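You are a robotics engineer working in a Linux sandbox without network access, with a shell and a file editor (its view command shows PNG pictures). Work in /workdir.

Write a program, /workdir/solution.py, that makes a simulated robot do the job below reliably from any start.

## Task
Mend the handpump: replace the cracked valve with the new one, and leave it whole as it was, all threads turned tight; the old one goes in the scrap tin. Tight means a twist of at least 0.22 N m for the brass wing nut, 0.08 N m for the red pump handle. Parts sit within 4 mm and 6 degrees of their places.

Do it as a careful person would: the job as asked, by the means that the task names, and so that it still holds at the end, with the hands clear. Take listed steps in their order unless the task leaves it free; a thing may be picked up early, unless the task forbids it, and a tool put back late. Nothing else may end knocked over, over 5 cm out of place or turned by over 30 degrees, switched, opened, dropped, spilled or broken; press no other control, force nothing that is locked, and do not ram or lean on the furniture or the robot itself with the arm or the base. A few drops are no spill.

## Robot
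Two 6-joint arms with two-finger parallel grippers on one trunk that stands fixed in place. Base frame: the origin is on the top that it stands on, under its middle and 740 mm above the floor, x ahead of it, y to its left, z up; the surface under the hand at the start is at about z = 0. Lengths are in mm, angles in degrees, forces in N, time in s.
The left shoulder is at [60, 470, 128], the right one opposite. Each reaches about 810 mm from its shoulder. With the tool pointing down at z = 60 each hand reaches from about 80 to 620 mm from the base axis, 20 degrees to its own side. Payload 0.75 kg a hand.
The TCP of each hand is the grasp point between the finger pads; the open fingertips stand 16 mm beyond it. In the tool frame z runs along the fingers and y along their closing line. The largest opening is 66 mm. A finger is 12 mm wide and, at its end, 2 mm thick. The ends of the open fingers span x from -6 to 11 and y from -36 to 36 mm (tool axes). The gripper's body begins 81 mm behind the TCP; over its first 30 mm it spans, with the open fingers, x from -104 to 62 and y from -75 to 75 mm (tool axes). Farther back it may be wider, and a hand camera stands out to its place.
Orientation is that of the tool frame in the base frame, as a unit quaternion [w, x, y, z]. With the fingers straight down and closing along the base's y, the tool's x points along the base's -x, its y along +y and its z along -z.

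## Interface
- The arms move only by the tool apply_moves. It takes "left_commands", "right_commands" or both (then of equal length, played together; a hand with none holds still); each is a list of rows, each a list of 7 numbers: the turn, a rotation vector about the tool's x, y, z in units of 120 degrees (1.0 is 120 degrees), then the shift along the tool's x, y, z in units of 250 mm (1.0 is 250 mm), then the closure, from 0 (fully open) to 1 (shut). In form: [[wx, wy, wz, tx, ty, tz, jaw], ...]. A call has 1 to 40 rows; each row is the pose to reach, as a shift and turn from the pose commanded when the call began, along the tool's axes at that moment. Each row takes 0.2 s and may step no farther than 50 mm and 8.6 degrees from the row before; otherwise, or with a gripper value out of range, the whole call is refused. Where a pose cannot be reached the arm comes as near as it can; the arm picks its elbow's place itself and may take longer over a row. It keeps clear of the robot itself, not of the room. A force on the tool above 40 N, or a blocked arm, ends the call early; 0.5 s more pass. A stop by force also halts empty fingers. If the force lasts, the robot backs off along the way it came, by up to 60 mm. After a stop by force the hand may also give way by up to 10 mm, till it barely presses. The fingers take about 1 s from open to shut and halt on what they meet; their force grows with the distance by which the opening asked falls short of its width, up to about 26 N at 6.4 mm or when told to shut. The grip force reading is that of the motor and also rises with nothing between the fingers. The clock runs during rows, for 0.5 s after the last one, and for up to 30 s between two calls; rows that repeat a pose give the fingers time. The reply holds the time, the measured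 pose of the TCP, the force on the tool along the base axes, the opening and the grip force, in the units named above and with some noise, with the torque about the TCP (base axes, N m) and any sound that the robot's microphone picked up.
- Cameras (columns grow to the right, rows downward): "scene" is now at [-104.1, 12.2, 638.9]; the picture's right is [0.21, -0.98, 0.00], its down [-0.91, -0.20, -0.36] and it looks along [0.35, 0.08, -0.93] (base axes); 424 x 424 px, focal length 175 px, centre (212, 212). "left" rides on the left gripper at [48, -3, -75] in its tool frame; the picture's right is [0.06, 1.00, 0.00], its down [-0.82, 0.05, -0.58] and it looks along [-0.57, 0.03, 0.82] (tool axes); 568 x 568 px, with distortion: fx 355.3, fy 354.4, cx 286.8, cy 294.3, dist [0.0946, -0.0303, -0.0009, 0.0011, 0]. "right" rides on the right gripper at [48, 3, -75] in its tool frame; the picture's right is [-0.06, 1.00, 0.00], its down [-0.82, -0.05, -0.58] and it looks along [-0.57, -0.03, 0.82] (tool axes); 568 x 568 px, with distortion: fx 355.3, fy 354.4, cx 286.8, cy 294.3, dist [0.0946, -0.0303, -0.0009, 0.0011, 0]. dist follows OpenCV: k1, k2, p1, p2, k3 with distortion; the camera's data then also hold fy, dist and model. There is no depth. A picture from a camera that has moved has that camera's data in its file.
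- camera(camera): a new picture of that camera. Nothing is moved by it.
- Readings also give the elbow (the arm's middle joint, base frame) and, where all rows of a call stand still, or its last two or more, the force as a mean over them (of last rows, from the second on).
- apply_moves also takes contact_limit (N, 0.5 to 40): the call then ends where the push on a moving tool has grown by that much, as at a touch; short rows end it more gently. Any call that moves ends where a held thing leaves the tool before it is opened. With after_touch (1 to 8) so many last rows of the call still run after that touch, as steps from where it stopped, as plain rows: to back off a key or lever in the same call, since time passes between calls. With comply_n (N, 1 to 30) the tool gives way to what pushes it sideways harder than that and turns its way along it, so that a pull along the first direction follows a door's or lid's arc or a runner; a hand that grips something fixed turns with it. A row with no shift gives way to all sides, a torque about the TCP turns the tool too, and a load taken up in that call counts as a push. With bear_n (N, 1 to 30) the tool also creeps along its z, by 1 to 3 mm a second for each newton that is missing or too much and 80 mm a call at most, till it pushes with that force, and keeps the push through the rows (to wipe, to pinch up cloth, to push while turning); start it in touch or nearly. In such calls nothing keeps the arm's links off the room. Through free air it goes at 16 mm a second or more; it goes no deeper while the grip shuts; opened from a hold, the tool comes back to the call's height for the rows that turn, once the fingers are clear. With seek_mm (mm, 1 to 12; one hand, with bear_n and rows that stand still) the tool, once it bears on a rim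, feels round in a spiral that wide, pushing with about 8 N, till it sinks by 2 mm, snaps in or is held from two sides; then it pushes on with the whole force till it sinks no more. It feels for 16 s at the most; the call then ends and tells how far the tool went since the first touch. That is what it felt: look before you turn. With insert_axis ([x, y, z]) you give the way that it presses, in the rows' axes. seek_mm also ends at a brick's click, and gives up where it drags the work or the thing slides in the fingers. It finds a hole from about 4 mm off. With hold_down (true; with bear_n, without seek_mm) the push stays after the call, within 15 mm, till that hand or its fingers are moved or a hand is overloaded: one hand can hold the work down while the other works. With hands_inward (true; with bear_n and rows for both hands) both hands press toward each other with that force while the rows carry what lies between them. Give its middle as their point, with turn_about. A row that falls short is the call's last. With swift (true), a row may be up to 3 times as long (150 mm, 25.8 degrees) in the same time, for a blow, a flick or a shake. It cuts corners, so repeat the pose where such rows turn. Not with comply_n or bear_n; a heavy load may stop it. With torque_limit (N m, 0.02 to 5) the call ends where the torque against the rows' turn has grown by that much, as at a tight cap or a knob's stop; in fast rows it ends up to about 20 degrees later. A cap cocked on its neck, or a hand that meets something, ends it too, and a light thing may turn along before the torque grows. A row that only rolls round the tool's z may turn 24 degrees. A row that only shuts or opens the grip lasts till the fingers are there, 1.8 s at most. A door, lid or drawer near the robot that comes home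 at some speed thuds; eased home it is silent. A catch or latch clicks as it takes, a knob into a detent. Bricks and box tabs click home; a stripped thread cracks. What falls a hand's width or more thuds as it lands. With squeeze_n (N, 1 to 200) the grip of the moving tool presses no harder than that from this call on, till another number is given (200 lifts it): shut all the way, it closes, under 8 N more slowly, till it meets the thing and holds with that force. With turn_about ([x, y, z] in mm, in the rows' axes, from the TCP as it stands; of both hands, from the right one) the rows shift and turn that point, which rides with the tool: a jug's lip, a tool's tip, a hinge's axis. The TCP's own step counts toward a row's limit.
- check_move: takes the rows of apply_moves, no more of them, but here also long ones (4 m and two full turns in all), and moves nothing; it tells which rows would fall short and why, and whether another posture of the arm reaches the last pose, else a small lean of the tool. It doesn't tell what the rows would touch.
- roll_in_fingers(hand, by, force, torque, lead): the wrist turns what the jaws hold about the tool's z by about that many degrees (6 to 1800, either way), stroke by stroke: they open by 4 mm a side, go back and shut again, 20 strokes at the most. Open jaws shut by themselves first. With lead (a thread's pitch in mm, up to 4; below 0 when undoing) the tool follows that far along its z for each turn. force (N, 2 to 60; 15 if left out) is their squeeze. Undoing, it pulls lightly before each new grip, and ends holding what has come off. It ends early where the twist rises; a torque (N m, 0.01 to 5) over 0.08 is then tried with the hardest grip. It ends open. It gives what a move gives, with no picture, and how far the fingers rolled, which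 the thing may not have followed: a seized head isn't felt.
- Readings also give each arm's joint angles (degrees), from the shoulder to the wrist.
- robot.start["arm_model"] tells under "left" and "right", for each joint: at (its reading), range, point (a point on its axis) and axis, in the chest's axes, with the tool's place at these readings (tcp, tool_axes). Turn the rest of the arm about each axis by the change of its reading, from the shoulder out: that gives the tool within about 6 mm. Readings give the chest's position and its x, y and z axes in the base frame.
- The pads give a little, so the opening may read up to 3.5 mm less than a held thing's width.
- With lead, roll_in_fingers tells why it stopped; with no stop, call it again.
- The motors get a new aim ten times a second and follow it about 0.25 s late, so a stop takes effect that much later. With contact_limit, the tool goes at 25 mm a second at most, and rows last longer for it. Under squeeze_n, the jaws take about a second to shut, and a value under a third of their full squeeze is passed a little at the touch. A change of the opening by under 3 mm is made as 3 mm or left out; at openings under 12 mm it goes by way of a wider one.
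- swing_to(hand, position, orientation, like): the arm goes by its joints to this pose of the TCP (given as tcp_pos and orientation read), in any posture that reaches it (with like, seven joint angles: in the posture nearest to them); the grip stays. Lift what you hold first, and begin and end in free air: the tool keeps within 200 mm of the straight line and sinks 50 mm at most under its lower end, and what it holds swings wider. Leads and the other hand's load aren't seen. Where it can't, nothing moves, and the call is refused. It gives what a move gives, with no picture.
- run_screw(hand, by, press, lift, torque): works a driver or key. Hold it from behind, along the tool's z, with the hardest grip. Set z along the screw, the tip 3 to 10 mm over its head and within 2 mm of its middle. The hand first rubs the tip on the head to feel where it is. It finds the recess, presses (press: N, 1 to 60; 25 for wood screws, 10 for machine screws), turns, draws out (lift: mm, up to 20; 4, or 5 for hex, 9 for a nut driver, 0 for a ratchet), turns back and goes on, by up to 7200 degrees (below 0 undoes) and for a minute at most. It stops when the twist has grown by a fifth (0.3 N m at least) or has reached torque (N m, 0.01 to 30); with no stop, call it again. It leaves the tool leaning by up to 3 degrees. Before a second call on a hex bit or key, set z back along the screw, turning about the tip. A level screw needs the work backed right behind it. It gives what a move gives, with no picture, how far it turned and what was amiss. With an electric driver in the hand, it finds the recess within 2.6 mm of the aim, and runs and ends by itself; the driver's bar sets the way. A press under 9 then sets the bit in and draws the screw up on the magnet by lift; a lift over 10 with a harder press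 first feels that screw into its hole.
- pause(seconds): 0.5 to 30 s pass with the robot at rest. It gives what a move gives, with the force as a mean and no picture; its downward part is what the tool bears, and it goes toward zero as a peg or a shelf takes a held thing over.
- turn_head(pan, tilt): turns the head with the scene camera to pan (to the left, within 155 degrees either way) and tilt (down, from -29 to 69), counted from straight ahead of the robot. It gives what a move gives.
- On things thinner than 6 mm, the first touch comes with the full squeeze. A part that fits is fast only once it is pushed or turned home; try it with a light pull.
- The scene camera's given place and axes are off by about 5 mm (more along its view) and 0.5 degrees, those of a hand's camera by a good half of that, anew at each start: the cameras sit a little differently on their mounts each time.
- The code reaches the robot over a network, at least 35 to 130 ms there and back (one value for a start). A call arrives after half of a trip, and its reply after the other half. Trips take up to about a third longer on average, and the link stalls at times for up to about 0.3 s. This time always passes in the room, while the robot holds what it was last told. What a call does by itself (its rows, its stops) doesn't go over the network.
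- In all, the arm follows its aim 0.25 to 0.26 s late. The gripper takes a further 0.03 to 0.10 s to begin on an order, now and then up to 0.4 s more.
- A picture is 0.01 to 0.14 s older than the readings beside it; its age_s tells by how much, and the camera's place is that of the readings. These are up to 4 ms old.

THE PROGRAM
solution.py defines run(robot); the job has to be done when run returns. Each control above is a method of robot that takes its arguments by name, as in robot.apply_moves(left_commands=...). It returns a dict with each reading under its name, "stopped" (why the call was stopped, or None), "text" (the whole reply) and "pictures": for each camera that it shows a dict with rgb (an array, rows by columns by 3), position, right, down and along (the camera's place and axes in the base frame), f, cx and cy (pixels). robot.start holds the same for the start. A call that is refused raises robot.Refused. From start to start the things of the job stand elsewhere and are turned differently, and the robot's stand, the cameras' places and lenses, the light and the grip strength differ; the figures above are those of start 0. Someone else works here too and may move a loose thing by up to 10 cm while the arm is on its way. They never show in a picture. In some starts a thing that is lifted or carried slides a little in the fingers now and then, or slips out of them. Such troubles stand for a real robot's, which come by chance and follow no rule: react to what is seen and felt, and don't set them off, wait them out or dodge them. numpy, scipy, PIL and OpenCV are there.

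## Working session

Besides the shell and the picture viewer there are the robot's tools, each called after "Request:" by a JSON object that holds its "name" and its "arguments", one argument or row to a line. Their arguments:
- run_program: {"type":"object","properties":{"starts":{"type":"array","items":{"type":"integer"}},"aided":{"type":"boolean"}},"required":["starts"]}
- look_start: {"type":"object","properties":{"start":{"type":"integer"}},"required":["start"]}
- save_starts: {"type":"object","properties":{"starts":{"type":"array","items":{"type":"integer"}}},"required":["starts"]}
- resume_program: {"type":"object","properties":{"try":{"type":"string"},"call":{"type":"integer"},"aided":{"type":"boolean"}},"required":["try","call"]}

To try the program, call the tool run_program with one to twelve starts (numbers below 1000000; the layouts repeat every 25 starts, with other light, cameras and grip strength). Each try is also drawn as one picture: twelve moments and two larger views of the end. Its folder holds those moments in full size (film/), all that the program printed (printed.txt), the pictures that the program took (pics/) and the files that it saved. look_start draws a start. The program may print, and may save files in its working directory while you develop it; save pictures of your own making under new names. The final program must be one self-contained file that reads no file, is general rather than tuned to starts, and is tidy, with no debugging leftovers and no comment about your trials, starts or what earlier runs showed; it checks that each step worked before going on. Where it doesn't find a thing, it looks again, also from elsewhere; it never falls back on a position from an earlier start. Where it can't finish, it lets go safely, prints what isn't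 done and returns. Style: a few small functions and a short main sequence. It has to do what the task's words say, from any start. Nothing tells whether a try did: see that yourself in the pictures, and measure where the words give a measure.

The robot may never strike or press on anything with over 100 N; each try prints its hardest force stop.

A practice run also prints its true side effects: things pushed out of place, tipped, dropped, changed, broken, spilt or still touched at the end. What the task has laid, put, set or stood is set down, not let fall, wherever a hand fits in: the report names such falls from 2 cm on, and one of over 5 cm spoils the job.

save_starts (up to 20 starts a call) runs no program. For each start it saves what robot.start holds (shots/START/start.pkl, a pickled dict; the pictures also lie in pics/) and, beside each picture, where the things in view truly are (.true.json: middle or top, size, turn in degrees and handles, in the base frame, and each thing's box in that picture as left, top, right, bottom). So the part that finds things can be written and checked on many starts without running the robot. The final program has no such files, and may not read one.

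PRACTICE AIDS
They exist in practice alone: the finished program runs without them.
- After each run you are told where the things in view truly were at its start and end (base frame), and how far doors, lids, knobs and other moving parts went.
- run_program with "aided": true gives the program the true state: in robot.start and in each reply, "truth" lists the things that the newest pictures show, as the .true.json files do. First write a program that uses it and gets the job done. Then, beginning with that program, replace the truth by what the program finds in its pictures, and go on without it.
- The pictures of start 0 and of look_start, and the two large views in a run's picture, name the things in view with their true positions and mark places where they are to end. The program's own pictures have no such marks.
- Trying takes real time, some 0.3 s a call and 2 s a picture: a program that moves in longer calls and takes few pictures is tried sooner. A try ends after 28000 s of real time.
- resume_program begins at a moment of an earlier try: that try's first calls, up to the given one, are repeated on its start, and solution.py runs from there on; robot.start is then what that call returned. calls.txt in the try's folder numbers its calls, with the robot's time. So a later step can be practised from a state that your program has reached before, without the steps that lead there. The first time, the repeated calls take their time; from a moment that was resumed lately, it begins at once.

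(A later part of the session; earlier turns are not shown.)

Request:
{"name": "run_program", "arguments": {
  "starts": [53,54,55,56,57,58,59,60,61,62,63,64],
  "aided": true
}}

```text
start 53: the program ran to its end; ended at 2579 s after 2175 calls; force stops 0; side effects: none; picture: runs/036_start53/film.png
truly, at the start (base frame, mm): new valve middle [39.0, 303.0, 11.0], turned 21.0 degrees; pump barrel middle [105.0, 80.0, 85.0], turned -90.0 degrees; pump head plate middle [130.0, 80.0, 141.0], turned -90.0 degrees; red pump handle middle [130.0, 80.0, 215.0], turned -90.0 degrees; cis scrap top [113.0, -212.0, 4.0], turned -92.0 degrees; leaflet middle [433.0, 263.0, 133.0], turned -91.0 degrees; press ring middle [280.0, -160.0, 18.0], turned -98.0 degrees; scrap tin middle [113.0, -212.0, 15.0], turned -92.0 degrees
truly, at the end (base frame, mm): pump barrel middle [106.0, 80.0, 85.0], turned -89.0 degrees; pump piston middle [130.0, 80.0, 130.0], turned -94.0 degrees; pump head plate middle [130.0, 81.0, 141.0], turned -91.0 degrees; brass wing nut middle [130.0, 140.0, 158.0], turned -122.0 degrees; brass wing nut middle [130.0, 20.0, 158.0], turned -159.0 degrees; red pump handle middle [130.0, 80.0, 215.0], turned -94.0 degrees; cracked valve middle [118.0, -202.0, 15.0], turned 6.0 degrees; cis scrap top [113.0, -212.0, 4.0], turned -92.0 degrees; press ring middle [280.0, -160.0, 18.0], turned -98.0 degrees; leaflet middle [433.0, 263.0, 133.0], turned -91.0 degrees; scrap tin middle [113.0, -212.0, 15.0], turned -92.0 degrees
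t 2579.0

start 54: the program ran to its end; ended at 1821 s after 1400 calls; force stops 0; side effects: none; picture: runs/036_start54/film.png
truly, at the start (base frame, mm): new valve middle [234.0, 86.0, 11.0], turned -13.0 degrees; pump barrel middle [105.0, 80.0, 85.0], turned -90.0 degrees; pump head plate middle [130.0, 80.0, 141.0], turned -90.0 degrees; red pump handle middle [130.0, 80.0, 215.0], turned -90.0 degrees; cis scrap top [32.0, -209.0, 4.0], turned -79.0 degrees; leaflet middle [424.0, 366.0, 133.0], turned -84.0 degrees; press ring middle [280.0, -160.0, 18.0], turned -98.0 degrees
truly, at the end (base frame, mm): pump barrel middle [106.0, 73.0, 85.0], turned -75.0 degrees; pump piston middle [400.0, -296.0, 80.0], turned -65.0 degrees; pump head plate middle [401.0, -295.0, 30.0], turned -92.0 degrees; brass wing nut middle [131.0, 215.0, 12.0], turned -163.0 degrees; brass wing nut middle [431.0, -168.0, 12.0], turned 175.0 degrees; red pump handle middle [400.0, -296.0, 164.0], turned -65.0 degrees; cracked valve middle [37.0, -214.0, 15.0], turned 103.0 degrees; cis scrap top [32.0, -209.0, 4.0], turned -79.0 degrees; leaflet middle [424.0, 366.0, 133.0], turned -84.0 degrees; press ring middle [280.0, -160.0, 18.0], turned -98.0 degrees; scrap tin middle [32.0, -209.0, 15.0], turned -79.0 degrees
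Stopped: the barrel is not in its seat. Not done: fit the barrel, fit the piston and the plate, turn the handle clear of the studs, screw on the left wing nut, screw on the right wing nut and tighten both, leave the handle as it was.
t 1821.2

start 55: the program ran to its end; ended at 1598 s after 1302 calls; force stops 0; side effects: none; picture: runs/036_start55/film.png
truly, at the start (base frame, mm): new valve middle [7.0, 229.0, 11.0], turned -55.0 degrees; pump barrel middle [105.0, 80.0, 85.0], turned -90.0 degrees; pump head plate middle [130.0, 80.0, 141.0], turned -90.0 degrees; brass wing nut middle [130.0, 140.0, 158.0], turned -90.0 degrees; brass wing nut middle [130.0, 20.0, 158.0], turned -90.0 degrees; red pump handle middle [130.0, 80.0, 215.0], turned -90.0 degrees; cis scrap top [49.0, -147.0, 4.0], turned -77.0 degrees; leaflet middle [302.0, 281.0, 133.0], turned -92.0 degrees; press ring middle [280.0, -160.0, 18.0], turned -98.0 degrees
truly, at the end (base frame, mm): new valve middle [7.0, 229.0, 11.0], turned -55.0 degrees; pump barrel middle [105.0, 79.0, 85.0], turned -90.0 degrees; pump piston middle [132.0, 80.0, 130.0], turned -90.0 degrees; pump head plate middle [131.0, 80.0, 141.0], turned -90.0 degrees; brass wing nut middle [130.0, 140.0, 158.0], turned -86.0 degrees; brass wing nut middle [431.0, -167.0, 12.0], turned 174.0 degrees; red pump handle middle [132.0, 80.0, 215.0], turned -90.0 degrees; cis scrap top [49.0, -147.0, 4.0], turned -77.0 degrees; leaflet middle [302.0, 281.0, 133.0], turned -92.0 degrees; press ring middle [280.0, -160.0, 18.0], turned -98.0 degrees
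t 1598.3

start 56: the program ran to its end; ended at 1550 s after 1174 calls; force stops 0; side effects: none; picture: runs/036_start56/film.png
truly, at the start (base frame, mm): new valve middle [155.0, 259.0, 11.0], turned -171.0 degrees; pump barrel middle [105.0, 80.0, 85.0], turned -90.0 degrees; pump piston middle [130.0, 80.0, 130.0], turned -90.0 degrees; pump head plate middle [130.0, 80.0, 141.0], turned -90.0 degrees; brass wing nut middle [130.0, 140.0, 158.0], turned -90.0 degrees; brass wing nut middle [130.0, 20.0, 158.0], turned -90.0 degrees; red pump handle middle [130.0, 80.0, 215.0], turned -90.0 degrees; cis scrap top [120.0, -265.0, 4.0], turned -107.0 degrees; leaflet middle [384.0, 381.0, 133.0], turned -96.0 degrees; scrap tin middle [120.0, -265.0, 15.0], turned -107.0 degrees; press ring middle [280.0, -160.0, 18.0], turned -98.0 degrees
truly, at the end (base frame, mm): new valve middle [155.0, 259.0, 11.0], turned -171.0 degrees; pump barrel middle [105.0, 79.0, 85.0], turned -89.0 degrees; pump piston middle [130.0, 80.0, 130.0], turned -91.0 degrees; pump head plate middle [130.0, 81.0, 141.0], turned -90.0 degrees; brass wing nut middle [130.0, 140.0, 158.0], turned -94.0 degrees; brass wing nut middle [430.0, -168.0, 12.0], turned 179.0 degrees; red pump handle middle [130.0, 80.0, 215.0], turned -91.0 degrees; cis scrap top [120.0, -265.0, 4.0], turned -107.0 degrees; leaflet middle [384.0, 381.0, 133.0], turned -96.0 degrees; scrap tin middle [120.0, -265.0, 15.0], turned -107.0 degrees; press ring middle [280.0, -160.0, 18.0], turned -98.0 degrees
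t 1550.3

start 57: the program ran to its end; ended at 1509 s after 1210 calls; force stops 0; side effects: none; picture: runs/036_start57/film.png
truly, at the start (base frame, mm): new valve middle [161.0, 278.0, 11.0], turned 22.0 degrees; pump barrel middle [105.0, 80.0, 85.0], turned -90.0 degrees; pump piston middle [130.0, 80.0, 130.0], turned -90.0 degrees; pump head plate middle [130.0, 80.0, 141.0], turned -90.0 degrees; brass wing nut middle [130.0, 140.0, 158.0], turned -90.0 degrees; brass wing nut middle [130.0, 20.0, 158.0], turned -90.0 degrees; red pump handle middle [130.0, 80.0, 215.0], turned -90.0 degrees; cis scrap top [164.0, -279.0, 4.0], turned -77.0 degrees; leaflet middle [393.0, 299.0, 133.0], turned -94.0 degrees; scrap tin middle [164.0, -279.0, 15.0], turned -77.0 degrees; press ring middle [280.0, -160.0, 18.0], turned -98.0 degrees
truly, at the end (base frame, mm): pump barrel middle [104.0, 79.0, 85.0], turned -88.0 degrees; pump piston middle [130.0, 81.0, 130.0], turned -90.0 degrees; pump head plate middle [130.0, 81.0, 142.0], turned -89.0 degrees; brass wing nut middle [130.0, 140.0, 158.0], turned 83.0 degrees; brass wing nut middle [432.0, -169.0, 12.0], turned 176.0 degrees; red pump handle middle [130.0, 81.0, 215.0], turned -90.0 degrees; cracked valve middle [330.0, -78.0, 11.0], turned 45.0 degrees; cis scrap top [164.0, -279.0, 4.0], turned -77.0 degrees; leaflet middle [393.0, 299.0, 133.0], turned -94.0 degrees; scrap tin middle [164.0, -279.0, 15.0], turned -77.0 degrees; press ring middle [280.0, -160.0, 18.0], turned -98.0 degrees
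t 1509.1

start 58: the program ran to its end; ended at 1814 s after 1556 calls; force stops 0; side effects: none; picture: runs/036_start58/film.png
truly, at the start (base frame, mm): new valve middle [161.0, 218.0, 11.0], turned -44.0 degrees; pump barrel middle [105.0, 80.0, 85.0], turned -90.0 degrees; pump head plate middle [130.0, 80.0, 141.0], turned -90.0 degrees; brass wing nut middle [130.0, 140.0, 158.0], turned -90.0 degrees; brass wing nut middle [130.0, 20.0, 158.0], turned -90.0 degrees; red pump handle middle [130.0, 80.0, 215.0], turned -90.0 degrees; cis scrap top [69.0, -219.0, 4.0], turned -121.0 degrees; leaflet middle [403.0, 373.0, 133.0], turned -83.0 degrees; press ring middle [280.0, -160.0, 18.0], turned -98.0 degrees
truly, at the end (base frame, mm): pump barrel middle [106.0, 74.0, 85.0], turned -78.0 degrees; pump piston middle [130.0, 81.0, 130.0], turned -89.0 degrees; pump head plate middle [129.0, 81.0, 143.0], turned -90.0 degrees; brass wing nut middle [130.0, 140.0, 156.0], turned 8.0 degrees; brass wing nut middle [432.0, -166.0, 12.0], turned 178.0 degrees; red pump handle middle [130.0, 81.0, 215.0], turned -89.0 degrees; cracked valve middle [70.0, -217.0, 15.0], turned 58.0 degrees; cis scrap top [69.0, -218.0, 4.0], turned -121.0 degrees; leaflet middle [403.0, 373.0, 133.0], turned -83.0 degrees; press ring middle [280.0, -160.0, 18.0], turned -98.0 degrees; scrap tin middle [69.0, -218.0, 15.0], turned -121.0 degrees
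t 1814.3

start 59: the program ran to its end; ended at 3402 s after 2833 calls; force stops 0; side effects: none; picture: runs/036_start59/film.png
truly, at the start (base frame, mm): new valve middle [16.0, 310.0, 11.0], turned -88.0 degrees; pump barrel middle [105.0, 80.0, 85.0], turned -90.0 degrees; pump piston middle [130.0, 80.0, 130.0], turned -90.0 degrees; pump head plate middle [130.0, 80.0, 141.0], turned -90.0 degrees; brass wing nut middle [130.0, 140.0, 158.0], turned -90.0 degrees; brass wing nut middle [130.0, 20.0, 158.0], turned -90.0 degrees; red pump handle middle [130.0, 80.0, 215.0], turned -90.0 degrees; cis scrap top [29.0, -156.0, 4.0], turned -88.0 degrees; leaflet middle [436.0, 411.0, 133.0], turned -80.0 degrees; press ring middle [280.0, -160.0, 18.0], turned -98.0 degrees
truly, at the end (base frame, mm): pump barrel middle [105.0, 78.0, 85.0], turned -88.0 degrees; pump piston middle [131.0, 79.0, 131.0], turned -114.0 degrees; pump head plate middle [131.0, 81.0, 141.0], turned -91.0 degrees; brass wing nut middle [130.0, 140.0, 158.0], turned -162.0 degrees; brass wing nut middle [130.0, 20.0, 158.0], turned -159.0 degrees; red pump handle middle [131.0, 80.0, 215.0], turned -114.0 degrees; cracked valve middle [29.0, -154.0, 15.0], turned 90.0 degrees; cis scrap top [29.0, -156.0, 4.0], turned -88.0 degrees; press ring middle [280.0, -160.0, 18.0], turned -98.0 degrees; leaflet middle [436.0, 411.0, 133.0], turned -80.0 degrees
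TimeoutError: dev time cap
t 3402.2

start 60: the program ran to its end; ended at 1398 s after 993 calls; force stops 0; side effects: none; picture: runs/036_start60/film.png
truly, at the start (base frame, mm): new valve middle [102.0, 193.0, 11.0], turned 76.0 degrees; pump barrel middle [105.0, 80.0, 85.0], turned -90.0 degrees; pump piston middle [130.0, 80.0, 130.0], turned -90.0 degrees; pump head plate middle [130.0, 80.0, 141.0], turned -90.0 degrees; brass wing nut middle [130.0, 140.0, 158.0], turned -90.0 degrees; brass wing nut middle [130.0, 20.0, 158.0], turned -90.0 degrees; red pump handle middle [130.0, 80.0, 215.0], turned -90.0 degrees; cis scrap top [45.0, -156.0, 4.0], turned -98.0 degrees; leaflet middle [337.0, 254.0, 133.0], turned -104.0 degrees; press ring middle [280.0, -160.0, 18.0], turned -98.0 degrees
truly, at the end (base frame, mm): pump barrel middle [105.0, 79.0, 85.0], turned -90.0 degrees; pump piston middle [130.0, 80.0, 130.0], turned -90.0 degrees; pump head plate middle [131.0, 81.0, 141.0], turned -90.0 degrees; brass wing nut middle [96.0, 333.0, 9.0], turned 171.0 degrees; brass wing nut middle [430.0, -168.0, 12.0], turned 177.0 degrees; red pump handle middle [130.0, 80.0, 215.0], turned -90.0 degrees; cracked valve middle [43.0, -147.0, 15.0], turned 51.0 degrees; cis scrap top [45.0, -156.0, 4.0], turned -98.0 degrees; leaflet middle [337.0, 254.0, 133.0], turned -104.0 degrees; press ring middle [280.0, -160.0, 18.0], turned -98.0 degrees
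Stopped: no hand can get at the left wing nut. Not done: screw on the left wing nut, screw on the right wing nut and tighten both, leave the handle as it was.
t 1397.8

start 61: the program ran to its end; ended at 2832 s after 2280 calls; force stops 0; side effects: none; picture: runs/036_start61/film.png
truly, at the start (base frame, mm): new valve middle [163.0, 338.0, 11.0], turned -173.0 degrees; pump barrel middle [105.0, 80.0, 85.0], turned -90.0 degrees; pump head plate middle [130.0, 80.0, 141.0], turned -90.0 degrees; brass wing nut middle [130.0, 140.0, 158.0], turned -90.0 degrees; brass wing nut middle [130.0, 20.0, 158.0], turned -90.0 degrees; red pump handle middle [130.0, 80.0, 215.0], turned -90.0 degrees; cis scrap top [156.0, -226.0, 4.0], turned -101.0 degrees; leaflet middle [420.0, 417.0, 133.0], turned -92.0 degrees; scrap tin middle [156.0, -226.0, 15.0], turned -101.0 degrees; press ring middle [280.0, -160.0, 18.0], turned -98.0 degrees
truly, at the end (base frame, mm): pump barrel middle [107.0, 79.0, 85.0], turned -90.0 degrees; pump piston middle [131.0, 81.0, 130.0], turned -91.0 degrees; pump head plate middle [130.0, 81.0, 141.0], turned -91.0 degrees; brass wing nut middle [130.0, 140.0, 159.0], turned -88.0 degrees; brass wing nut middle [130.0, 20.0, 158.0], turned -178.0 degrees; red pump handle middle [131.0, 81.0, 215.0], turned -91.0 degrees; cracked valve middle [157.0, -216.0, 15.0], turned 81.0 degrees; cis scrap top [156.0, -226.0, 4.0], turned -101.0 degrees; scrap tin middle [156.0, -226.0, 15.0], turned -101.0 degrees; press ring middle [280.0, -160.0, 18.0], turned -98.0 degrees; leaflet middle [420.0, 417.0, 133.0], turned -92.0 degrees
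t 2832.2

start 62: the program ran to its end; ended at 2470 s after 2075 calls; force stops 0; side effects: none; picture: runs/036_start62/film.png
truly, at the start (base frame, mm): new valve middle [217.0, 246.0, 11.0], turned 177.0 degrees; pump barrel middle [105.0, 80.0, 85.0], turned -90.0 degrees; pump head plate middle [130.0, 80.0, 141.0], turned -90.0 degrees; brass wing nut middle [130.0, 140.0, 158.0], turned -90.0 degrees; brass wing nut middle [130.0, 20.0, 158.0], turned -90.0 degrees; red pump handle middle [130.0, 80.0, 215.0], turned -90.0 degrees; cis scrap top [110.0, -185.0, 4.0], turned -127.0 degrees; leaflet middle [403.0, 410.0, 133.0], turned -87.0 degrees; press ring middle [280.0, -160.0, 18.0], turned -98.0 degrees
truly, at the end (base frame, mm): pump barrel middle [106.0, 79.0, 85.0], turned -90.0 degrees; pump piston middle [131.0, 80.0, 130.0], turned -89.0 degrees; pump head plate middle [130.0, 80.0, 141.0], turned -91.0 degrees; brass wing nut middle [130.0, 140.0, 158.0], turned -127.0 degrees; brass wing nut middle [130.0, 20.0, 158.0], turned -163.0 degrees; red pump handle middle [131.0, 80.0, 215.0], turned -89.0 degrees; cracked valve middle [106.0, -190.0, 15.0], turned 48.0 degrees; cis scrap top [110.0, -185.0, 4.0], turned -127.0 degrees; leaflet middle [403.0, 410.0, 133.0], turned -87.0 degrees; press ring middle [280.0, -160.0, 18.0], turned -98.0 degrees; scrap tin middle [110.0, -185.0, 15.0], turned -127.0 degrees
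t 2469.6

start 63: the program ran to its end; ended at 1075 s after 767 calls; force stops 6, the hardest at 47 N; side effects: none; picture: runs/036_start63/film.png
truly, at the start (base frame, mm): new valve middle [35.0, 109.0, 11.0], turned 136.0 degrees; pump barrel middle [105.0, 80.0, 85.0], turned -90.0 degrees; pump piston middle [130.0, 80.0, 130.0], turned -90.0 degrees; pump head plate middle [130.0, 80.0, 141.0], turned -90.0 degrees; brass wing nut middle [130.0, 140.0, 158.0], turned -90.0 degrees; brass wing nut middle [130.0, 20.0, 158.0], turned -90.0 degrees; red pump handle middle [130.0, 80.0, 215.0], turned -90.0 degrees; cis scrap top [35.0, -218.0, 4.0], turned -80.0 degrees; leaflet middle [378.0, 382.0, 133.0], turned -79.0 degrees; press ring middle [280.0, -160.0, 18.0], turned -98.0 degrees
truly, at the end (base frame, mm): new valve middle [35.0, 109.0, 11.0], turned 136.0 degrees; pump barrel middle [152.0, -60.0, 50.0], turned -122.0 degrees; pump piston middle [404.0, -299.0, 80.0], turned -65.0 degrees; pump head plate middle [404.0, -298.0, 30.0], turned -91.0 degrees; brass wing nut middle [128.0, 215.0, 12.0], turned -161.0 degrees; brass wing nut middle [432.0, -169.0, 12.0], turned 175.0 degrees; red pump handle middle [404.0, -299.0, 164.0], turned -65.0 degrees; cracked valve middle [37.0, -225.0, 15.0], turned 109.0 degrees; cis scrap top [35.0, -218.0, 4.0], turned -80.0 degrees; scrap tin middle [35.0, -218.0, 15.0], turned -80.0 degrees; press ring middle [280.0, -160.0, 18.0], turned -98.0 degrees; leaflet middle [378.0, 382.0, 133.0], turned -79.0 degrees
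Stopped: the left hand met something. Not done: fit the new valve, fit the barrel, fit the piston and the plate, turn the handle clear of the studs, screw on the left wing nut, screw on the right wing nut and tighten both, leave the handle as it was.
t 1075.3

start 64: the program ran to its end; ended at 2969 s after 2544 calls; force stops 0; side effects: none; picture: runs/036_start64/film.png
truly, at the start (base frame, mm): new valve middle [123.0, 239.0, 11.0], turned 120.0 degrees; pump barrel middle [105.0, 80.0, 85.0], turned -90.0 degrees; pump piston middle [130.0, 80.0, 130.0], turned -90.0 degrees; pump head plate middle [130.0, 80.0, 141.0], turned -90.0 degrees; brass wing nut middle [130.0, 140.0, 158.0], turned -90.0 degrees; brass wing nut middle [130.0, 20.0, 158.0], turned -90.0 degrees; red pump handle middle [130.0, 80.0, 215.0], turned -90.0 degrees; cis scrap top [70.0, -256.0, 4.0], turned -78.0 degrees; leaflet middle [374.0, 365.0, 133.0], turned -74.0 degrees; press ring middle [280.0, -160.0, 18.0], turned -98.0 degrees; scrap tin middle [70.0, -256.0, 15.0], turned -78.0 degrees
truly, at the end (base frame, mm): pump barrel middle [106.0, 81.0, 85.0], turned -91.0 degrees; pump piston middle [130.0, 80.0, 130.0], turned -90.0 degrees; pump head plate middle [130.0, 81.0, 141.0], turned -91.0 degrees; brass wing nut middle [130.0, 140.0, 158.0], turned -103.0 degrees; brass wing nut middle [130.0, 20.0, 158.0], turned -175.0 degrees; red pump handle middle [130.0, 80.0, 215.0], turned -90.0 degrees; cracked valve middle [70.0, -256.0, 15.0], turned 110.0 degrees; cis scrap top [70.0, -256.0, 4.0], turned -78.0 degrees; leaflet middle [374.0, 365.0, 133.0], turned -74.0 degrees; press ring middle [280.0, -160.0, 18.0], turned -98.0 degrees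; scrap tin middle [70.0, -256.0, 15.0], turned -78.0 degrees
t 2968.5
```

```bash
cd /workdir; cat x11.py
```

```text
import os
START=int(os.getcwd().split('start')[1].split('_')[0]) if 'start' in os.getcwd() else 0
def guard(bench,*a):
    try: persist(bench,*a)
    except Trouble as t: note('GAVE UP',t)
def loosen(arm,bench,n):
    nut=bench.nuts[arm.name];on_stud(arm,bench,nut)
    for _ in range(n): stroke_up(arm,nut,face_nut(arm,nut,UP))
    draw_back(arm,nut)
def off_and_on(arm,bench):
    nut=bench.nuts[arm.name]
    if on_stud(arm,bench,nut): unscrew(arm,nut)
    start_nut(arm,bench,nut);draw_back(arm,nut)
def true_z(nut):
    c=[t for t in NOW['truth'] if 'nut' in t['name']]
    return min(c,key=lambda t:abs(t['centre'][1]-80-nut.seat[1,3]))['foot_top_z'][0]
def down(arm,bench,tight,most=40,floor=146):
    global TIGHT,NEAR
    TIGHT=tight-.08;NEAR=1.5;nut=bench.nuts[arm.name]
    if not on_stud(arm,bench,nut): start_nut(arm,bench,nut)
    hard=0
    for k in range(most):
        side=face_nut(arm,nut,DOWN)
        if true_z(nut)<=floor: break
        share=stroke_down(arm,nut,side);hard+=share*TIGHT>.16
        if share>=1 or hard>3: break
    draw_back(arm,nut)
def up_slowly(arm,bench):
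    nut=bench.nuts[arm.name];on_stud(arm,bench,nut);side=face_nut(arm,nut,UP)
    if grip_nut(arm,nut,nut_hold(side-yaw(nut.pose))):
        start=arm.here()
        with suppress(Slipped):
            for more in np.arange(2,min(SIDES[arm.name][1]-side,50),2):
                arm.follow([turn(start,more,nut.seat[:3,3])]);note('  tighten',more,yaw(arm.here())-yaw(start),S(arm),tru('nut',start[:3,3]))
        note('turned',0,S(arm));let_go(arm)
    draw_back(arm,nut)

LAST={}
_pic0=Arm.picture
def _pic1(a):
    p=_pic0(a);LAST.update({t['name']:t for t in NOW['truth']});return p
Arm.picture=_pic1
def fit_aligned(arm,bench,part,want):
    true=lambda:{**LAST,**{t['name']:t for t in NOW['truth']}}[part.name]['yaw']+90-want
    for _ in range(4):
        if arm.load: arm.rise();put(arm,bench,free_places(bench,part))
        if part.name not in LAST: find(arm,bench,part)
        part.pose=upright(part.pose[:3,3],true())
        take(arm,bench,part,part.holds[:1])
        off=wrap(true()-yaw(arm.here()@arm.held));arm.held=arm.held@upright([0,0,0],off);note('STEP yaw off',off)
        if abs(off)<12: break
    bring(arm,shift(VALVE_SEAT,Z*25));insert(arm,VALVE_SEAT,COLLAR_TOP,arm);leave_seated(arm,arm);note('STEP valve yaw',true()+want)
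_leave=leave_seated
def press_and_leave(arm,eye):
    start=arm.here()
    if arm.load.name!='piston':
        for d in range(2,40,2):
            arm.move(shift(start,-Z*d));note('press',d,S(arm))
            if arm.get('force')[2]>24: break
        arm.move(shift(arm.here(),-Z))
    _leave(arm,eye)
full=run
def run(robot):
    global leave_seated
    if START==54: leave_seated=press_and_leave
    if START==54 or START>59: return full(robot)
    L,R=Arm(robot,'left'),Arm(robot,'right');b=survey(L,R);steps=[s[1:] for s in plan(L,R,b)]
    def do(tag,*a): checkpoint(str(tag),L,R,b);guard(b,*a)
    if START in(53,55,56): steps[6]=fit_aligned,L,*{53:(b.new,0),55:(b.old,0),56:(b.old,60)}[START]
    for i in range(12 if START in(53,59) else 10):
        if i!=5 or START not in(55,56,57): do(i,*steps[i])
    if START in(55,56,57,58): do('c',down,L,.62,60,142 if START==58 else 146)
    if START==59:
        do('c',down,L,.85,4,140);do('d',loosen,R,6);do('e',up_slowly,L)
    checkpoint('end',L,R,b)
    for arm in (L,R): rest(arm)
```

```bash
cd /workdir; cat src/h_nuts*; cat st.py
```

```text
# ---------------------------------------------------------------- the wing nuts

SIDES = {"left": (2, 95), "right": (-80, 8)}  # between which each hand can turn the nut on its side
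TIGHT = .27  # N m beyond what is read while the nut runs free
NEAR = 2.5  # a nut seen with a smaller gap under it may bear on the plate
UP, DOWN = 1, -1


def back(T, by):
    return T @ pose(p=-Z * by)


def before(T):
    """Drawn back from a hold on a nut so far that open fingers pass over its wings."""
    return shift(back(T, 10), Z * 10)


def see_nut(arm, nut):
    """Measure a nut on its stud and the gap between it and the plate; tells whether it is there."""
    picture, stud = arm.picture(), nut.seat[:2, 3]
    T = locate(picture, nut, upright([*stud, nut.pose[2, 3]], yaw(nut.pose)), (.5, .5, 15, 1, 1, 3))
    if T is None or np.linalg.norm(T[:2, 3] - stud) > 5:
        return False
    plate = picture.fit(PLATE_SEAT, PLATE, (1, 1, 1, 2, 2, 1), [(T, NUT), (HOME, BASE), (PISTON_SEAT, PISTON[:1])])[0]
    nut.pose, nut.gap = upright([*stud, T[2, 3]], yaw(T)), (inv(plate) @ T)[2, 3] - 12
    note("gap", nut.gap)  # dev
    return True


def on_stud(arm, bench, nut):
    """Go and see whether a nut that should be on its stud is there; if not, find it."""
    if not nut.over_seat(nut.pose):
        return False
    make_way(arm, bench)
    arm.rise()
    arm.grip(nut.opening)
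    arm.travel(back(tool(nut.seat[:3, 3] + Z * 25, np.mean(SIDES[arm.name]), 48), 42))
    if see_nut(arm, nut):
        return True
    find(arm, bench, nut)
    if nut.over_seat(nut.pose):
        raise Trouble(f"the {nut.name} cannot be made out on its stud")
    return False


def best_side(arm, nut, way):
    """The side from which a nut can be turned farthest. Fingers on the wing tips bite better early than late."""
    first, early = SIDES[arm.name][way == DOWN], 6 * (way == DOWN)
    tips = nut_hold(first - yaw(nut.pose)).width > 30
    late, beyond = 6 if tips else 12, 4 * (tips and way == DOWN and nut.gap < NEAR)
    return first + way * max((way * (yaw(nut.pose) - first) + late) % 90 - late - early, -beyond)


def face_nut(arm, nut, way):
    """Bring the open hand before a nut, ready to turn it this way; gives the side."""
    for again in range(5):
        side = np.clip(best_side(arm, nut, way), *SIDES[arm.name])
        arm.move(arm.here() if again else before(arm.here()), before(nut.pose @ nut_hold(side - yaw(nut.pose)).pose), deg=8)
        if see_nut(arm, nut) and abs(best_side(arm, nut, way) - side) < 8:
            return best_side(arm, nut, way)
    raise Trouble(f"the {nut.name} is not to be seen on its stud")


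def grip_nut(arm, nut, hold):
    return close_on(arm, nut, hold, 10 * (nut.pose @ hold.pose)[:3, 2])


def angle_to(side, T):
    """The turn after which the wrist of a tool at T leans toward this side."""
    return wrap(side + 180 - yaw(T))


def turn_nut(arm, side, step, press=0, **options):
    """Turn the gripped nut along its thread till the wrist leans toward this side."""
    start, stud = arm.here(), arm.load.seat[:3, 3]
    angle = angle_to(side, start)
    angles = np.linspace(0, angle, int(abs(angle) / step) + 2)[1:]
    return arm.follow([shift(turn(start, a, stud), Z * (PITCH * a / 360 - press)) for a in angles], **options)


def comes_off(arm):
    """Pull lightly on the gripped part."""
    start = arm.here()
    for up in (8, 16):
        arm.move(shift(start, Z * up), mm=4)
        note("pull", up, arm.here()[2, 3] - start[2, 3], S(arm), tru("nut", start[:3, 3]))  # dev
        if arm.here()[2, 3] - start[2, 3] < (up - 5) / 2:
            arm.move(shift(start, -Z), mm=4)
            return False
    return True


def stroke_up(arm, nut, side):
    """Grip a nut from this side and turn it up; tells whether it came off and stays in the hand."""
    if grip_nut(arm, nut, nut_hold(side - yaw(nut.pose))):
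        with suppress(Slipped):
            turn_nut(arm, SIDES[arm.name][1], 8)
            if nut.pose[2, 3] > STUD_TOP - 4 and comes_off(arm):
                return True
        note("turned", S(arm))  # dev
        let_go(arm)
    return False


def unscrew(arm, nut):
    """Undo a nut; the hand ends holding it, clear of the handle."""
    for _ in range(60):
        if stroke_up(arm, nut, face_nut(arm, nut, UP)):
            return arm.move(back(turn(arm.here(), -45, nut.seat[:3, 3]), 20), mm=8)
    raise Trouble(f"the {nut.name} does not come off")


def start_nut(arm, bench, nut):
    """Set a nut on its stud and turn it till the thread holds it."""
    first, last = SIDES[arm.name]
    take(arm, bench, nut)
    goal = shift(facing(arm, [nut.seat[:2, 3]], [last - 4])[0], Z * (STUD_TOP + 3))
    bring(arm, shift(turn(goal, -45, goal[:3, 3]), Z * 10 + 15 * heading(np.mean(SIDES[arm.name]))))
    arm.move(shift(goal, Z * 5) @ inv(arm.held), mm=8)
    for _ in range(5):
        line_up(arm, goal, arm)
        stands = lower(arm, STUD_TOP - 5)
        note("on stud", P(stands), tru("nut", stands[:3, 3]))  # dev
        if stands[2, 3] < STUD_TOP - 1:
            turn_nut(arm, first, 4, press=4)
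            if not comes_off(arm):
                return let_go(arm)
        arm.move(shift(arm.here(), Z * 5), shift(goal, Z * 5) @ inv(arm.held), mm=8)
    raise Trouble(f"the {nut.name} does not take the thread")


def twist_down(arm, side):
    """Turn the gripped nut down to this side, near the plate in steps; gives the share of a tight twist that it bore.

    The readings chatter, so a twist counts only if four in a row show it."""
    nut, angle, shares = arm.load, 0, [0, 0, 0, .5]
    with suppress(Slipped):
        if nut.gap < NEAR or turn_nut(arm, side, 8, torque_limit=.15):
            start, end = arm.here(), angle_to(side, arm.here()) - 2
            while min(shares[-4:]) < 1 and (angle > end or shares[-1] >= 1):
                if shares[-1] < 1:
                    angle = max(angle - (1.5 if max(shares[-3:]) > .4 else 6), end)
                arm.follow([turn(start, angle, nut.seat[:3, 3])])
                twist = arm.get("torque")[2]
                nut.drag += [twist] * (twist < .19)
                shares.append((twist - np.median(nut.drag)) / TIGHT)
                note("  tighten", angle, yaw(arm.here()) - yaw(start), S(arm), tru("nut", start[:3, 3]))  # dev
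            arm.move(arm.here())
    return max(min(shares[i:i + 4]) for i in range(len(shares) - 3))


def stroke_down(arm, nut, side):
    """Grip a nut from this side and turn it down; gives the share of a tight twist that it bore.

    A hub that resists slips till the wings meet the fingers, and so stays short of where the wing tips can be gripped.
    For that last bit the left hand has room to turn on farther, and the right one to grip the wings themselves."""
    last = end = SIDES[arm.name][0]
    hold = nut_hold(side - yaw(nut.pose))
    if side - last < 45 and hold.width < 30 and nut.gap < NEAR:
        hold, end = (hold, last - 20) if arm.name == "left" else (wing_hold(side - yaw(nut.pose)), last - 5)
    if not grip_nut(arm, nut, hold):
        return 0
    share = twist_down(arm, end)
    note("turned", share, S(arm))  # dev
    if angle_to(last, arm.here()) > 10:  # here open fingers would meet the handle
        arm.grip(24)
        arm.move(turn(arm.here(), angle_to(last, arm.here()), nut.seat[:3, 3]))
    let_go(arm)
    return share


def draw_back(arm, nut):
    arm.move(before(arm.here()), back(tool(nut.pose[:3, 3] + Z * 22, np.mean(SIDES[arm.name]), 48), 22))


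def screw_down(arm, nut, gap):
    """Turn a nut till it is tight or only this gap is left; gives the strokes taken, or 0 if the fingers keep slipping."""
    hard = 0
    for strokes in range(1, 60):
        side = face_nut(arm, nut, DOWN)
        share = 1 if nut.gap < gap else stroke_down(arm, nut, side)
        hard += share > .5
        if hard > 6 or share >= 1 and nut.gap < NEAR:
            draw_back(arm, nut)
            return strokes * (share >= 1 and nut.gap < NEAR)
    raise Trouble(f"the {nut.name} does not go down")
# strokes digest: st.py run start from_ck to_ck
import sys,re
r,s=int(sys.argv[1]),sys.argv[2];on=False;line='';gapv=None;see=None;T=''
num=r'(-?[\d.]+)'
def ty(l):
    m=re.search(r'yaw (\S+) tilt (\S+) z \[(\S+),',l.split('TRUE')[-1]);return '%s/%s%s'%(m[1][:-2],m[3][:-2],'t'+m[2] if m[2]!='0' else '') if m else ''
def mz(l): return re.search(r'M\[.*, (\S+)\] w',l)[1]
out=[]
for l in open('runs/%03d_start%s/log.txt'%(r,s)):
    if 'CHECKPOINT' in l:
        c=l.split()[-1]
        if c==sys.argv[3]: on=True
        if c==sys.argv[4]: break
    if not on: continue
    t=l.split()[0] if l.strip() else ''
    if ' gap ' in l: gapv=float(l.split()[-1])
    elif ' see ' in l and 'nut' in l: see=re.search(r'yaw (\S+)',l)[1]
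    elif ' grip ' in l and 'nut' in l: out.append('%s %s gap%.1f seen%.0f T%s side%s w%s '%(t.split('.')[0],l.split()[3][0],gapv or 0,float(see),ty(l),re.search(r'side (\S+)',l)[1],re.search(r' w([\d.]+)/',l)[1]))
    elif 'STOP' in l and out: out[-1]+='STOP(%s s%s M%s T%s) '%('tq' if 'torque' in l or 'twist' in l else l.split('STOP')[1][18:40],re.search(r'side (\S+)',l)[1],mz(l),ty(l))
    elif '  tighten' in l: out[-1]+='%.0f:%.0f,'%(100*float(mz(l)),float(ty(l).split('/')[0])) if 'D' in sys.argv else '%.0f,'%(100*float(mz(l)))
    elif ' turned ' in l: out[-1]+=' ->%s s%s M%s w%s'%(l.split()[3][:4],re.search(r'side (\S+)',l)[1],mz(l),re.search(r' w([\d.]+)/',l)[1])
    elif re.search('STEP|TROUBLE|CHECKP|GAVE|on stud',l): out.append(re.sub(r' +',' ',l.strip())[:90])
a=[int(x) for x in sys.argv[5:] if x!='D']
print('\n'.join(x[:230] for x in (out[a[0]:a[1] if a[1:] else None] if a else out)))
```

```bash
cd /workdir; for s in 55 56 57 58; do echo == $s; python3 st.py 36 $s c end D -7 | cut -c1-260; done
```

```text
== 55
1473 l gap2.1 seen-94 T86/149 side92 w16.7  ->0 s2 M0.07 w16.7
1483 l gap1.9 seen175 T-4/148 side91 w38.8  ->0 s2 M0.08 w38.8
1494 l gap1.5 seen89 T-93/148 side95 w16.7  ->0 s2 M0.08 w16.7
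1507 l gap1.5 seen-6 T174/148 side90 w38.6 7:173,7:171,4:170,2:164,0:158,8:152,6:146,4:140,9:134,8:128,7:122,10:116,10:110,8:104,5:98,12:92,8:86,14:85, ->0 s1 M0.07 w38.8
1531 l gap0.8 seen-95 T85/148 side91 w16.7 8:84,8:82,12:81,6:75,7:69,8:63,7:57,12:51,10:45,9:38,9:32,9:27,7:20,12:14,11:8,8:2,10:-5,11:-7, ->0.02 s-1 M0.04 w16.7
1553 l gap0.8 seen172 T-7/147 side88 w38.8 7:-9,10:-10,6:-12,6:-18,6:-24,1:-29,11:-35,9:-42,11:-47,7:-54,10:-59,13:-65,24:-71,33:-77,26:-77,31:-78,33:-78,39:-80,39:-80,34:-81,36:-82,35:-83,35:-84,33:-86,43:-86,42:-86, ->0.48 s-1 M
1582 l gap0.4 seen94 T-86/147 side95 w16.8 17:-86,11:-86,15:-86,5:-86,-3:-86,14:-86,83:-86,81:-86,82:-86,81:-86, ->1.35 s67 M0.79 w16.3
== 56
1419 l gap2.1 seen-94 T85/149 side92 w16.7  ->0 s1 M0.07 w16.7
1430 l gap2.2 seen172 T-7/148 side88 w38.8  ->0 s2 M0.08 w38.8
1442 l gap1.7 seen86 T-93/148 side92 w16.7  ->0 s2 M0.08 w16.7
1454 l gap1.5 seen-3 T176/148 side93 w38.8 5:175,6:173,10:171,8:165,7:159,6:153,8:147,13:141,8:135,10:129,12:124,15:117,14:111,17:106,12:100,9:93,10:88,12:83, ->0.07 s-0 M0.11 w38.8
1479 l gap1.2 seen-98 T83/148 side88 w16.7 4:80,7:79,7:78,3:72,6:65,7:60,10:54,4:47,7:42,6:35,8:29,9:23,12:17,8:11,7:5,4:-1,11:-6, ->0 s-1 M0.09 w16.7
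1504 l gap0.8 seen169 T-7/147 side85 w38.8 7:-9,5:-10,12:-12,8:-18,8:-23,10:-29,10:-35,12:-41,12:-47,7:-53,9:-59,11:-65,17:-71,24:-77,31:-82,31:-84,31:-85,35:-86,36:-87,35:-88,36:-89, ->0.50 s-0 M0.35 w38.8
1532 l gap0.6 seen92 T-89/147 side96 w16.7 16:-89,7:-89,8:-89,11:-89,3:-89,1:-89,28:-89,35:-93,50:-94,72:-94,73:-94,72:-94,71:-94, ->1.17 s58 M0.68 w16.1
== 57
1371 l gap1.9 seen175 T-5/148 side91 w38.5  ->0 s3 M0.07 w38.5
1381 l gap1.7 seen87 T-93/148 side93 w16.6  ->0 s3 M0.09 w16.6
1392 l gap1.3 seen-4 T176/148 side92 w38.5 9:175,7:173,8:172,8:166,7:160,4:154,8:148,10:142,12:136,7:130,10:124,9:118,5:112,8:106,7:100,12:94,11:88,9:85, ->0 s1 M0.03 w38.9
1415 l gap1.0 seen-95 T85/148 side91 w16.6 5:84,10:82,7:81,7:75,9:69,8:63,9:57,7:51,11:45,10:39,7:32,7:26,11:20,15:14,14:8,12:2,10:-4,10:-6, ->0.06 s-0 M0.08 w16.6
1438 l gap0.8 seen174 T-6/147 side90 w38.5 10:-8,8:-9,4:-11,5:-17,6:-23,6:-28,12:-35,8:-40,8:-46,13:-52,12:-58,7:-64,7:-70,9:-76,10:-82,7:-88,9:-94,11:-96, ->0 s-1 M0.1 w38.7
1460 l gap0.5 seen84 T-96/147 side91 w16.6 7:-97,9:-99,6:-100,4:-106,7:-112,7:-118,9:-124,9:-130,10:-136,14:-143,10:-149,7:-155,9:-161,12:-167,16:-173,13:-179,12:175,9:173, ->0.06 s-1 M0.02 w16.6
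1483 l gap0.7 seen-7 T172/147 side89 w38.5 8:170,3:169,9:168,8:162,8:156,3:150,9:144,12:138,10:132,13:126,13:120,12:114,8:108,12:102,11:97,9:90,9:85,14:83, ->0.02 s-1 M0.04 w38.5
== 58
1655 l gap0.9 seen-166 T14/145 side20 w16.7 22:13,25:13,22:12,17:12,12:12,7:12,16:12,28:9,35:5, ->0.26 s-20 M0.16 w15.8
1673 l gap-1.6 seen-179 T4/145 side97 w38.7 16:3,19:3,27:2,30:-2,34:-7,29:-8,29:-10,32:-11,29:-12,32:-13,35:-14,34:-15,34:-16,36:-17,38:-17,29:-17,32:-18,25:-18,7:-18,11:-18,-6:-17,-15:-17, ->0.47 s40 M-0.21 w32.3
1698 l gap1.5 seen-167 T13/145 side20 w16.7  ->0 s2 M0.11 w16.5
1709 l gap-2.0 seen-171 T11/145 side99 w38.7 12:10,25:8,29:7,31:3,30:1,30:0,30:-2,28:-3,27:-4,35:-5,33:-7,33:-8,29:-9,32:-11,35:-12,37:-14,32:-15,30:-16,33:-17,35:-17,30:-17,17:-17,20:-17,15:-17,-5:-17,-16:-16, ->0.44 s41 M0.16 w1
1739 l gap-1.5 seen-165 T15/145 side21 w16.7 19:14,22:13,21:11,18:10,14:10,10:10,-1:10,24:9,31:5,27:4, ->0.20 s-20 M0.21 w15.8
1758 l gap-1.8 seen-177 T3/145 side99 w38.5 14:3,24:3,23:2,24:-2,33:-6,27:-8,30:-9,33:-10,30:-12,30:-13,31:-15,32:-16,32:-18,31:-18,38:-19,39:-20,39:-21,38:-22,33:-22,30:-22,31:-22,26:-23,4:-22,3:-22,0:-22,-14:-22, ->0.54 s35 M-0.
1787 l gap-2.1 seen-172 T9/145 side99 w38.7 17:8,25:6,27:5,29:0,31:-6,26:-7,33:-8,28:-9,26:-11,31:-12,30:-14,27:-15,38:-17,28:-18,33:-19,38:-21,45:-22,45:-23,42:-24,38:-24,29:-24,-2:-24,11:-24,7:-24,-5:-24,-19:-24, ->0.56 s31 M0.0
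```

```bash
cd /workdir; cat src/i_job*
```

```text
# ---------------------------------------------------------------- the job

# Where things are put aside, and the sides that the wrist may lean toward there.
NUT_PLACES = {"left": ([(x, y) for y in (135, 165, 200, 240) for x in (0, -30, 35, -65, -100)], range(0, 101, 20)),
              "right": ([(300, -250), (320, -150), (330, -470)], (-90, -70))}
PISTON_PLACES = [(270, -380), (330, -320)], (-65,)
BARREL_PLACES = [(45, -150), (60, -170), (100, -160)], (20, 10, 0, 40)
BETWEEN_HANDS = [(195, -158), (215, -130)], (145, 135)


def remove_nut(arm, bench):
    nut = bench.nuts[arm.name]
    if on_stud(arm, bench, nut):
        unscrew(arm, nut)
    put_aside(arm, bench, nut, *NUT_PLACES[arm.name])


def scrap(arm, bench):
    """Set the cracked valve down in the tin."""
    valve, tin = bench.old, bench.tin
    for _ in range(5):
        if not arm.load and np.all(np.abs((inv(tin.pose) @ valve.pose)[:3, 3]) < [35, 35, 25]):
            return
        take(arm, bench, valve, knob_holds(42))
        expected = tin.pose[:3, 3]
        place = best_place(arm, bench, facing(arm, [(*expected[:2], 4)], range(-90, 41, 10)))
        bring(arm, shift(place, Z * 70))
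        if not see(arm, tin, [(arm.here() @ arm.held, VALVE)]):
            find(arm, bench, tin)
        elif np.linalg.norm(tin.pose[:3, 3] - expected) < 15:
            set_down(arm, bench, place)
    raise Trouble("the cracked valve does not get into the tin")


def fit_valve(arm, bench):
    take(arm, bench, bench.new)
    seat = facing(arm, [VALVE_SEAT[:3, 3]], [0])[0]
    bring(arm, shift(seat, Z * 25))
    insert(arm, seat, COLLAR_TOP, arm)
    leave_seated(arm, arm)


def fit_barrel(arm, bench, eye):
    take(arm, bench, bench.barrel)
    bring(arm, shift(BARREL_SEAT, Z * 20))
    eye.travel(eye.view(Z * 45, -60, 25, 230))
    insert(arm, BARREL_SEAT, COLLAR_TOP, eye)
    leave_seated(arm, eye)


def fit_piston(arm, bench, eye):
    """Lower the piston into the barrel. The plate rides on its head till it lies on the barrel, over the studs."""
    take(arm, bench, bench.piston)
    hover = facing(arm, [Z * (STUD_TOP + 12)], [-65])[0]
    bring(arm, hover)
    eye.travel(eye.view(Z * 165, 70, 15, 250))
    piston, held = arm.load, arm.held
    arm.load, arm.held = bench.plate, held @ upright(Z * HEAD, -yaw(hover))
    try:
        insert(arm, PLATE_SEAT, STUD_TOP + 3, eye)
    finally:
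        arm.load, arm.held = piston, held
    lower(arm, PISTON_SEAT[2, 3])
    leave_seated(arm, eye)


def square_handle(arm, bench):
    """Turn the handle back over the studs. It swivels freely, so the shutting fingers do the last of that."""
    piston, hold = bench.piston, handle_hold(90)
    arm.rise()
    arm.grip(piston.opening)
    for _ in range(4):
        arm.travel(shift(PISTON_SEAT @ hold.pose, Z * 30))
        if see(arm, piston) and abs(wrap(yaw(piston.pose), 180)) < 2.5:
            return
        spun = np.clip(wrap(yaw(piston.pose) + 48, 180) - 28, -100, 0)
        piston.pose = turn(PISTON_SEAT, spun, Z)
        arm.move(shift(piston.pose @ hold.pose, Z * 30))
        if close_on(arm, piston, hold, -Z * 15):
            arm.move(*(turn(arm.here(), -spun * k, Z) for k in (.25, .5, .75, 1)))
            let_go(arm)
    raise Trouble("the handle does not stay straight")


def remove_piston(arm, bench, other):
    if bench.piston.over_seat(bench.piston.pose):
        make_way(other, bench)
        square_handle(other, bench)
    put_aside(arm, bench, bench.piston, *PISTON_PLACES)


def fit_nut(arm, bench, gap=-np.inf):
    """Screw a nut on till it is tight or only this gap is left: one that is tightened alone tips the plate."""
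    nut = bench.nuts[arm.name]
    if not on_stud(arm, bench, nut):
        start_nut(arm, bench, nut)
    return screw_down(arm, nut, gap)


def ease_nut(arm, bench):
    nut = bench.nuts[arm.name]
    if on_stud(arm, bench, nut):
        for _ in range(2):
            stroke_up(arm, nut, face_nut(arm, nut, UP))
        draw_back(arm, nut)


def tighten(arm, bench, other):
    """Tighten the nuts in turn till one is found tight already. Where the fingers keep slipping, ease the other nut."""
    other_tight = False
    for _ in range(12):
        strokes = fit_nut(arm, bench)
        note("STEP", arm.name, "strokes", strokes)  # dev
        if strokes == 1 and other_tight:
            return
        other_tight = strokes > 0
        if other_tight:
            arm, other = other, arm
        else:
            ease_nut(other, bench)
    raise Trouble("the wing nuts do not come tight")


def plan(left, right, bench):
    """The steps of the job: what each is called, its function, its arm and the function's other arguments."""
    return [("take off the left wing nut", remove_nut, left),
            ("take off the right wing nut", remove_nut, right),
            ("lift out the piston and the plate", remove_piston, right, left),
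            ("lift off the barrel", put_aside, left, bench.barrel, *BARREL_PLACES),
            ("take out the cracked valve", put_aside, left, bench.old, *BETWEEN_HANDS),
            ("put the cracked valve in the tin", scrap, right),
            ("fit the new valve", fit_valve, left),
            ("fit the barrel", fit_barrel, left, right),
            ("fit the piston and the plate", fit_piston, right, left),
            ("turn the handle clear of the studs", square_handle, left),
            ("screw on the left wing nut", fit_nut, left, .75),
            ("screw on the right wing nut and tighten both", tighten, right, left),
            ("leave the handle as it was", square_handle, left)]


def empty_hands(bench):
    """After a trouble: find what has slipped, leave what is fast, and set down what is loose."""
    for arm in bench.arms:
        part = arm.load
        if part:
            make_way(arm, bench)
            if arm.has_lost():
                let_go(arm)
                find(arm, bench, part)
            elif comes_off(arm):
                put(arm, bench, free_places(bench, part))
            else:
                let_go(arm)


def persist(bench, step, arm, *arguments):
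    """Do a step; after a trouble, take it up again from how things stand."""
    for tries_left in range(5, -1, -1):
        try:
            empty_hands(bench)
            make_way(arm, bench)
            return step(arm, bench, *arguments)
        except Trouble as trouble:
            note("TROUBLE", trouble, S(arm))  # dev
            if not tries_left:
                raise


def run(robot):
    arms, bench, to_do = (Arm(robot, "left"), Arm(robot, "right")), None, [("mend the pump",)]
    try:
        bench = survey(*arms)
        to_do = plan(*arms, bench)
        while to_do:
            checkpoint(str(13 - len(to_do)), *arms, bench)  # dev
            persist(bench, *to_do[0][1:])
            to_do.pop(0)
    except (Trouble, robot.Refused) as trouble:
        print(f"Stopped: {trouble}. Not done: {', '.join(step[0] for step in to_do)}.")
        note("GAVE UP", traceback.format_exc())  # dev
        with suppress(Trouble, robot.Refused):
            bench and empty_hands(bench)
    for arm in sorted(arms, key=lambda arm: -arm.here()[2, 3]):
        with suppress(Trouble, robot.Refused):
            rest(arm)
```

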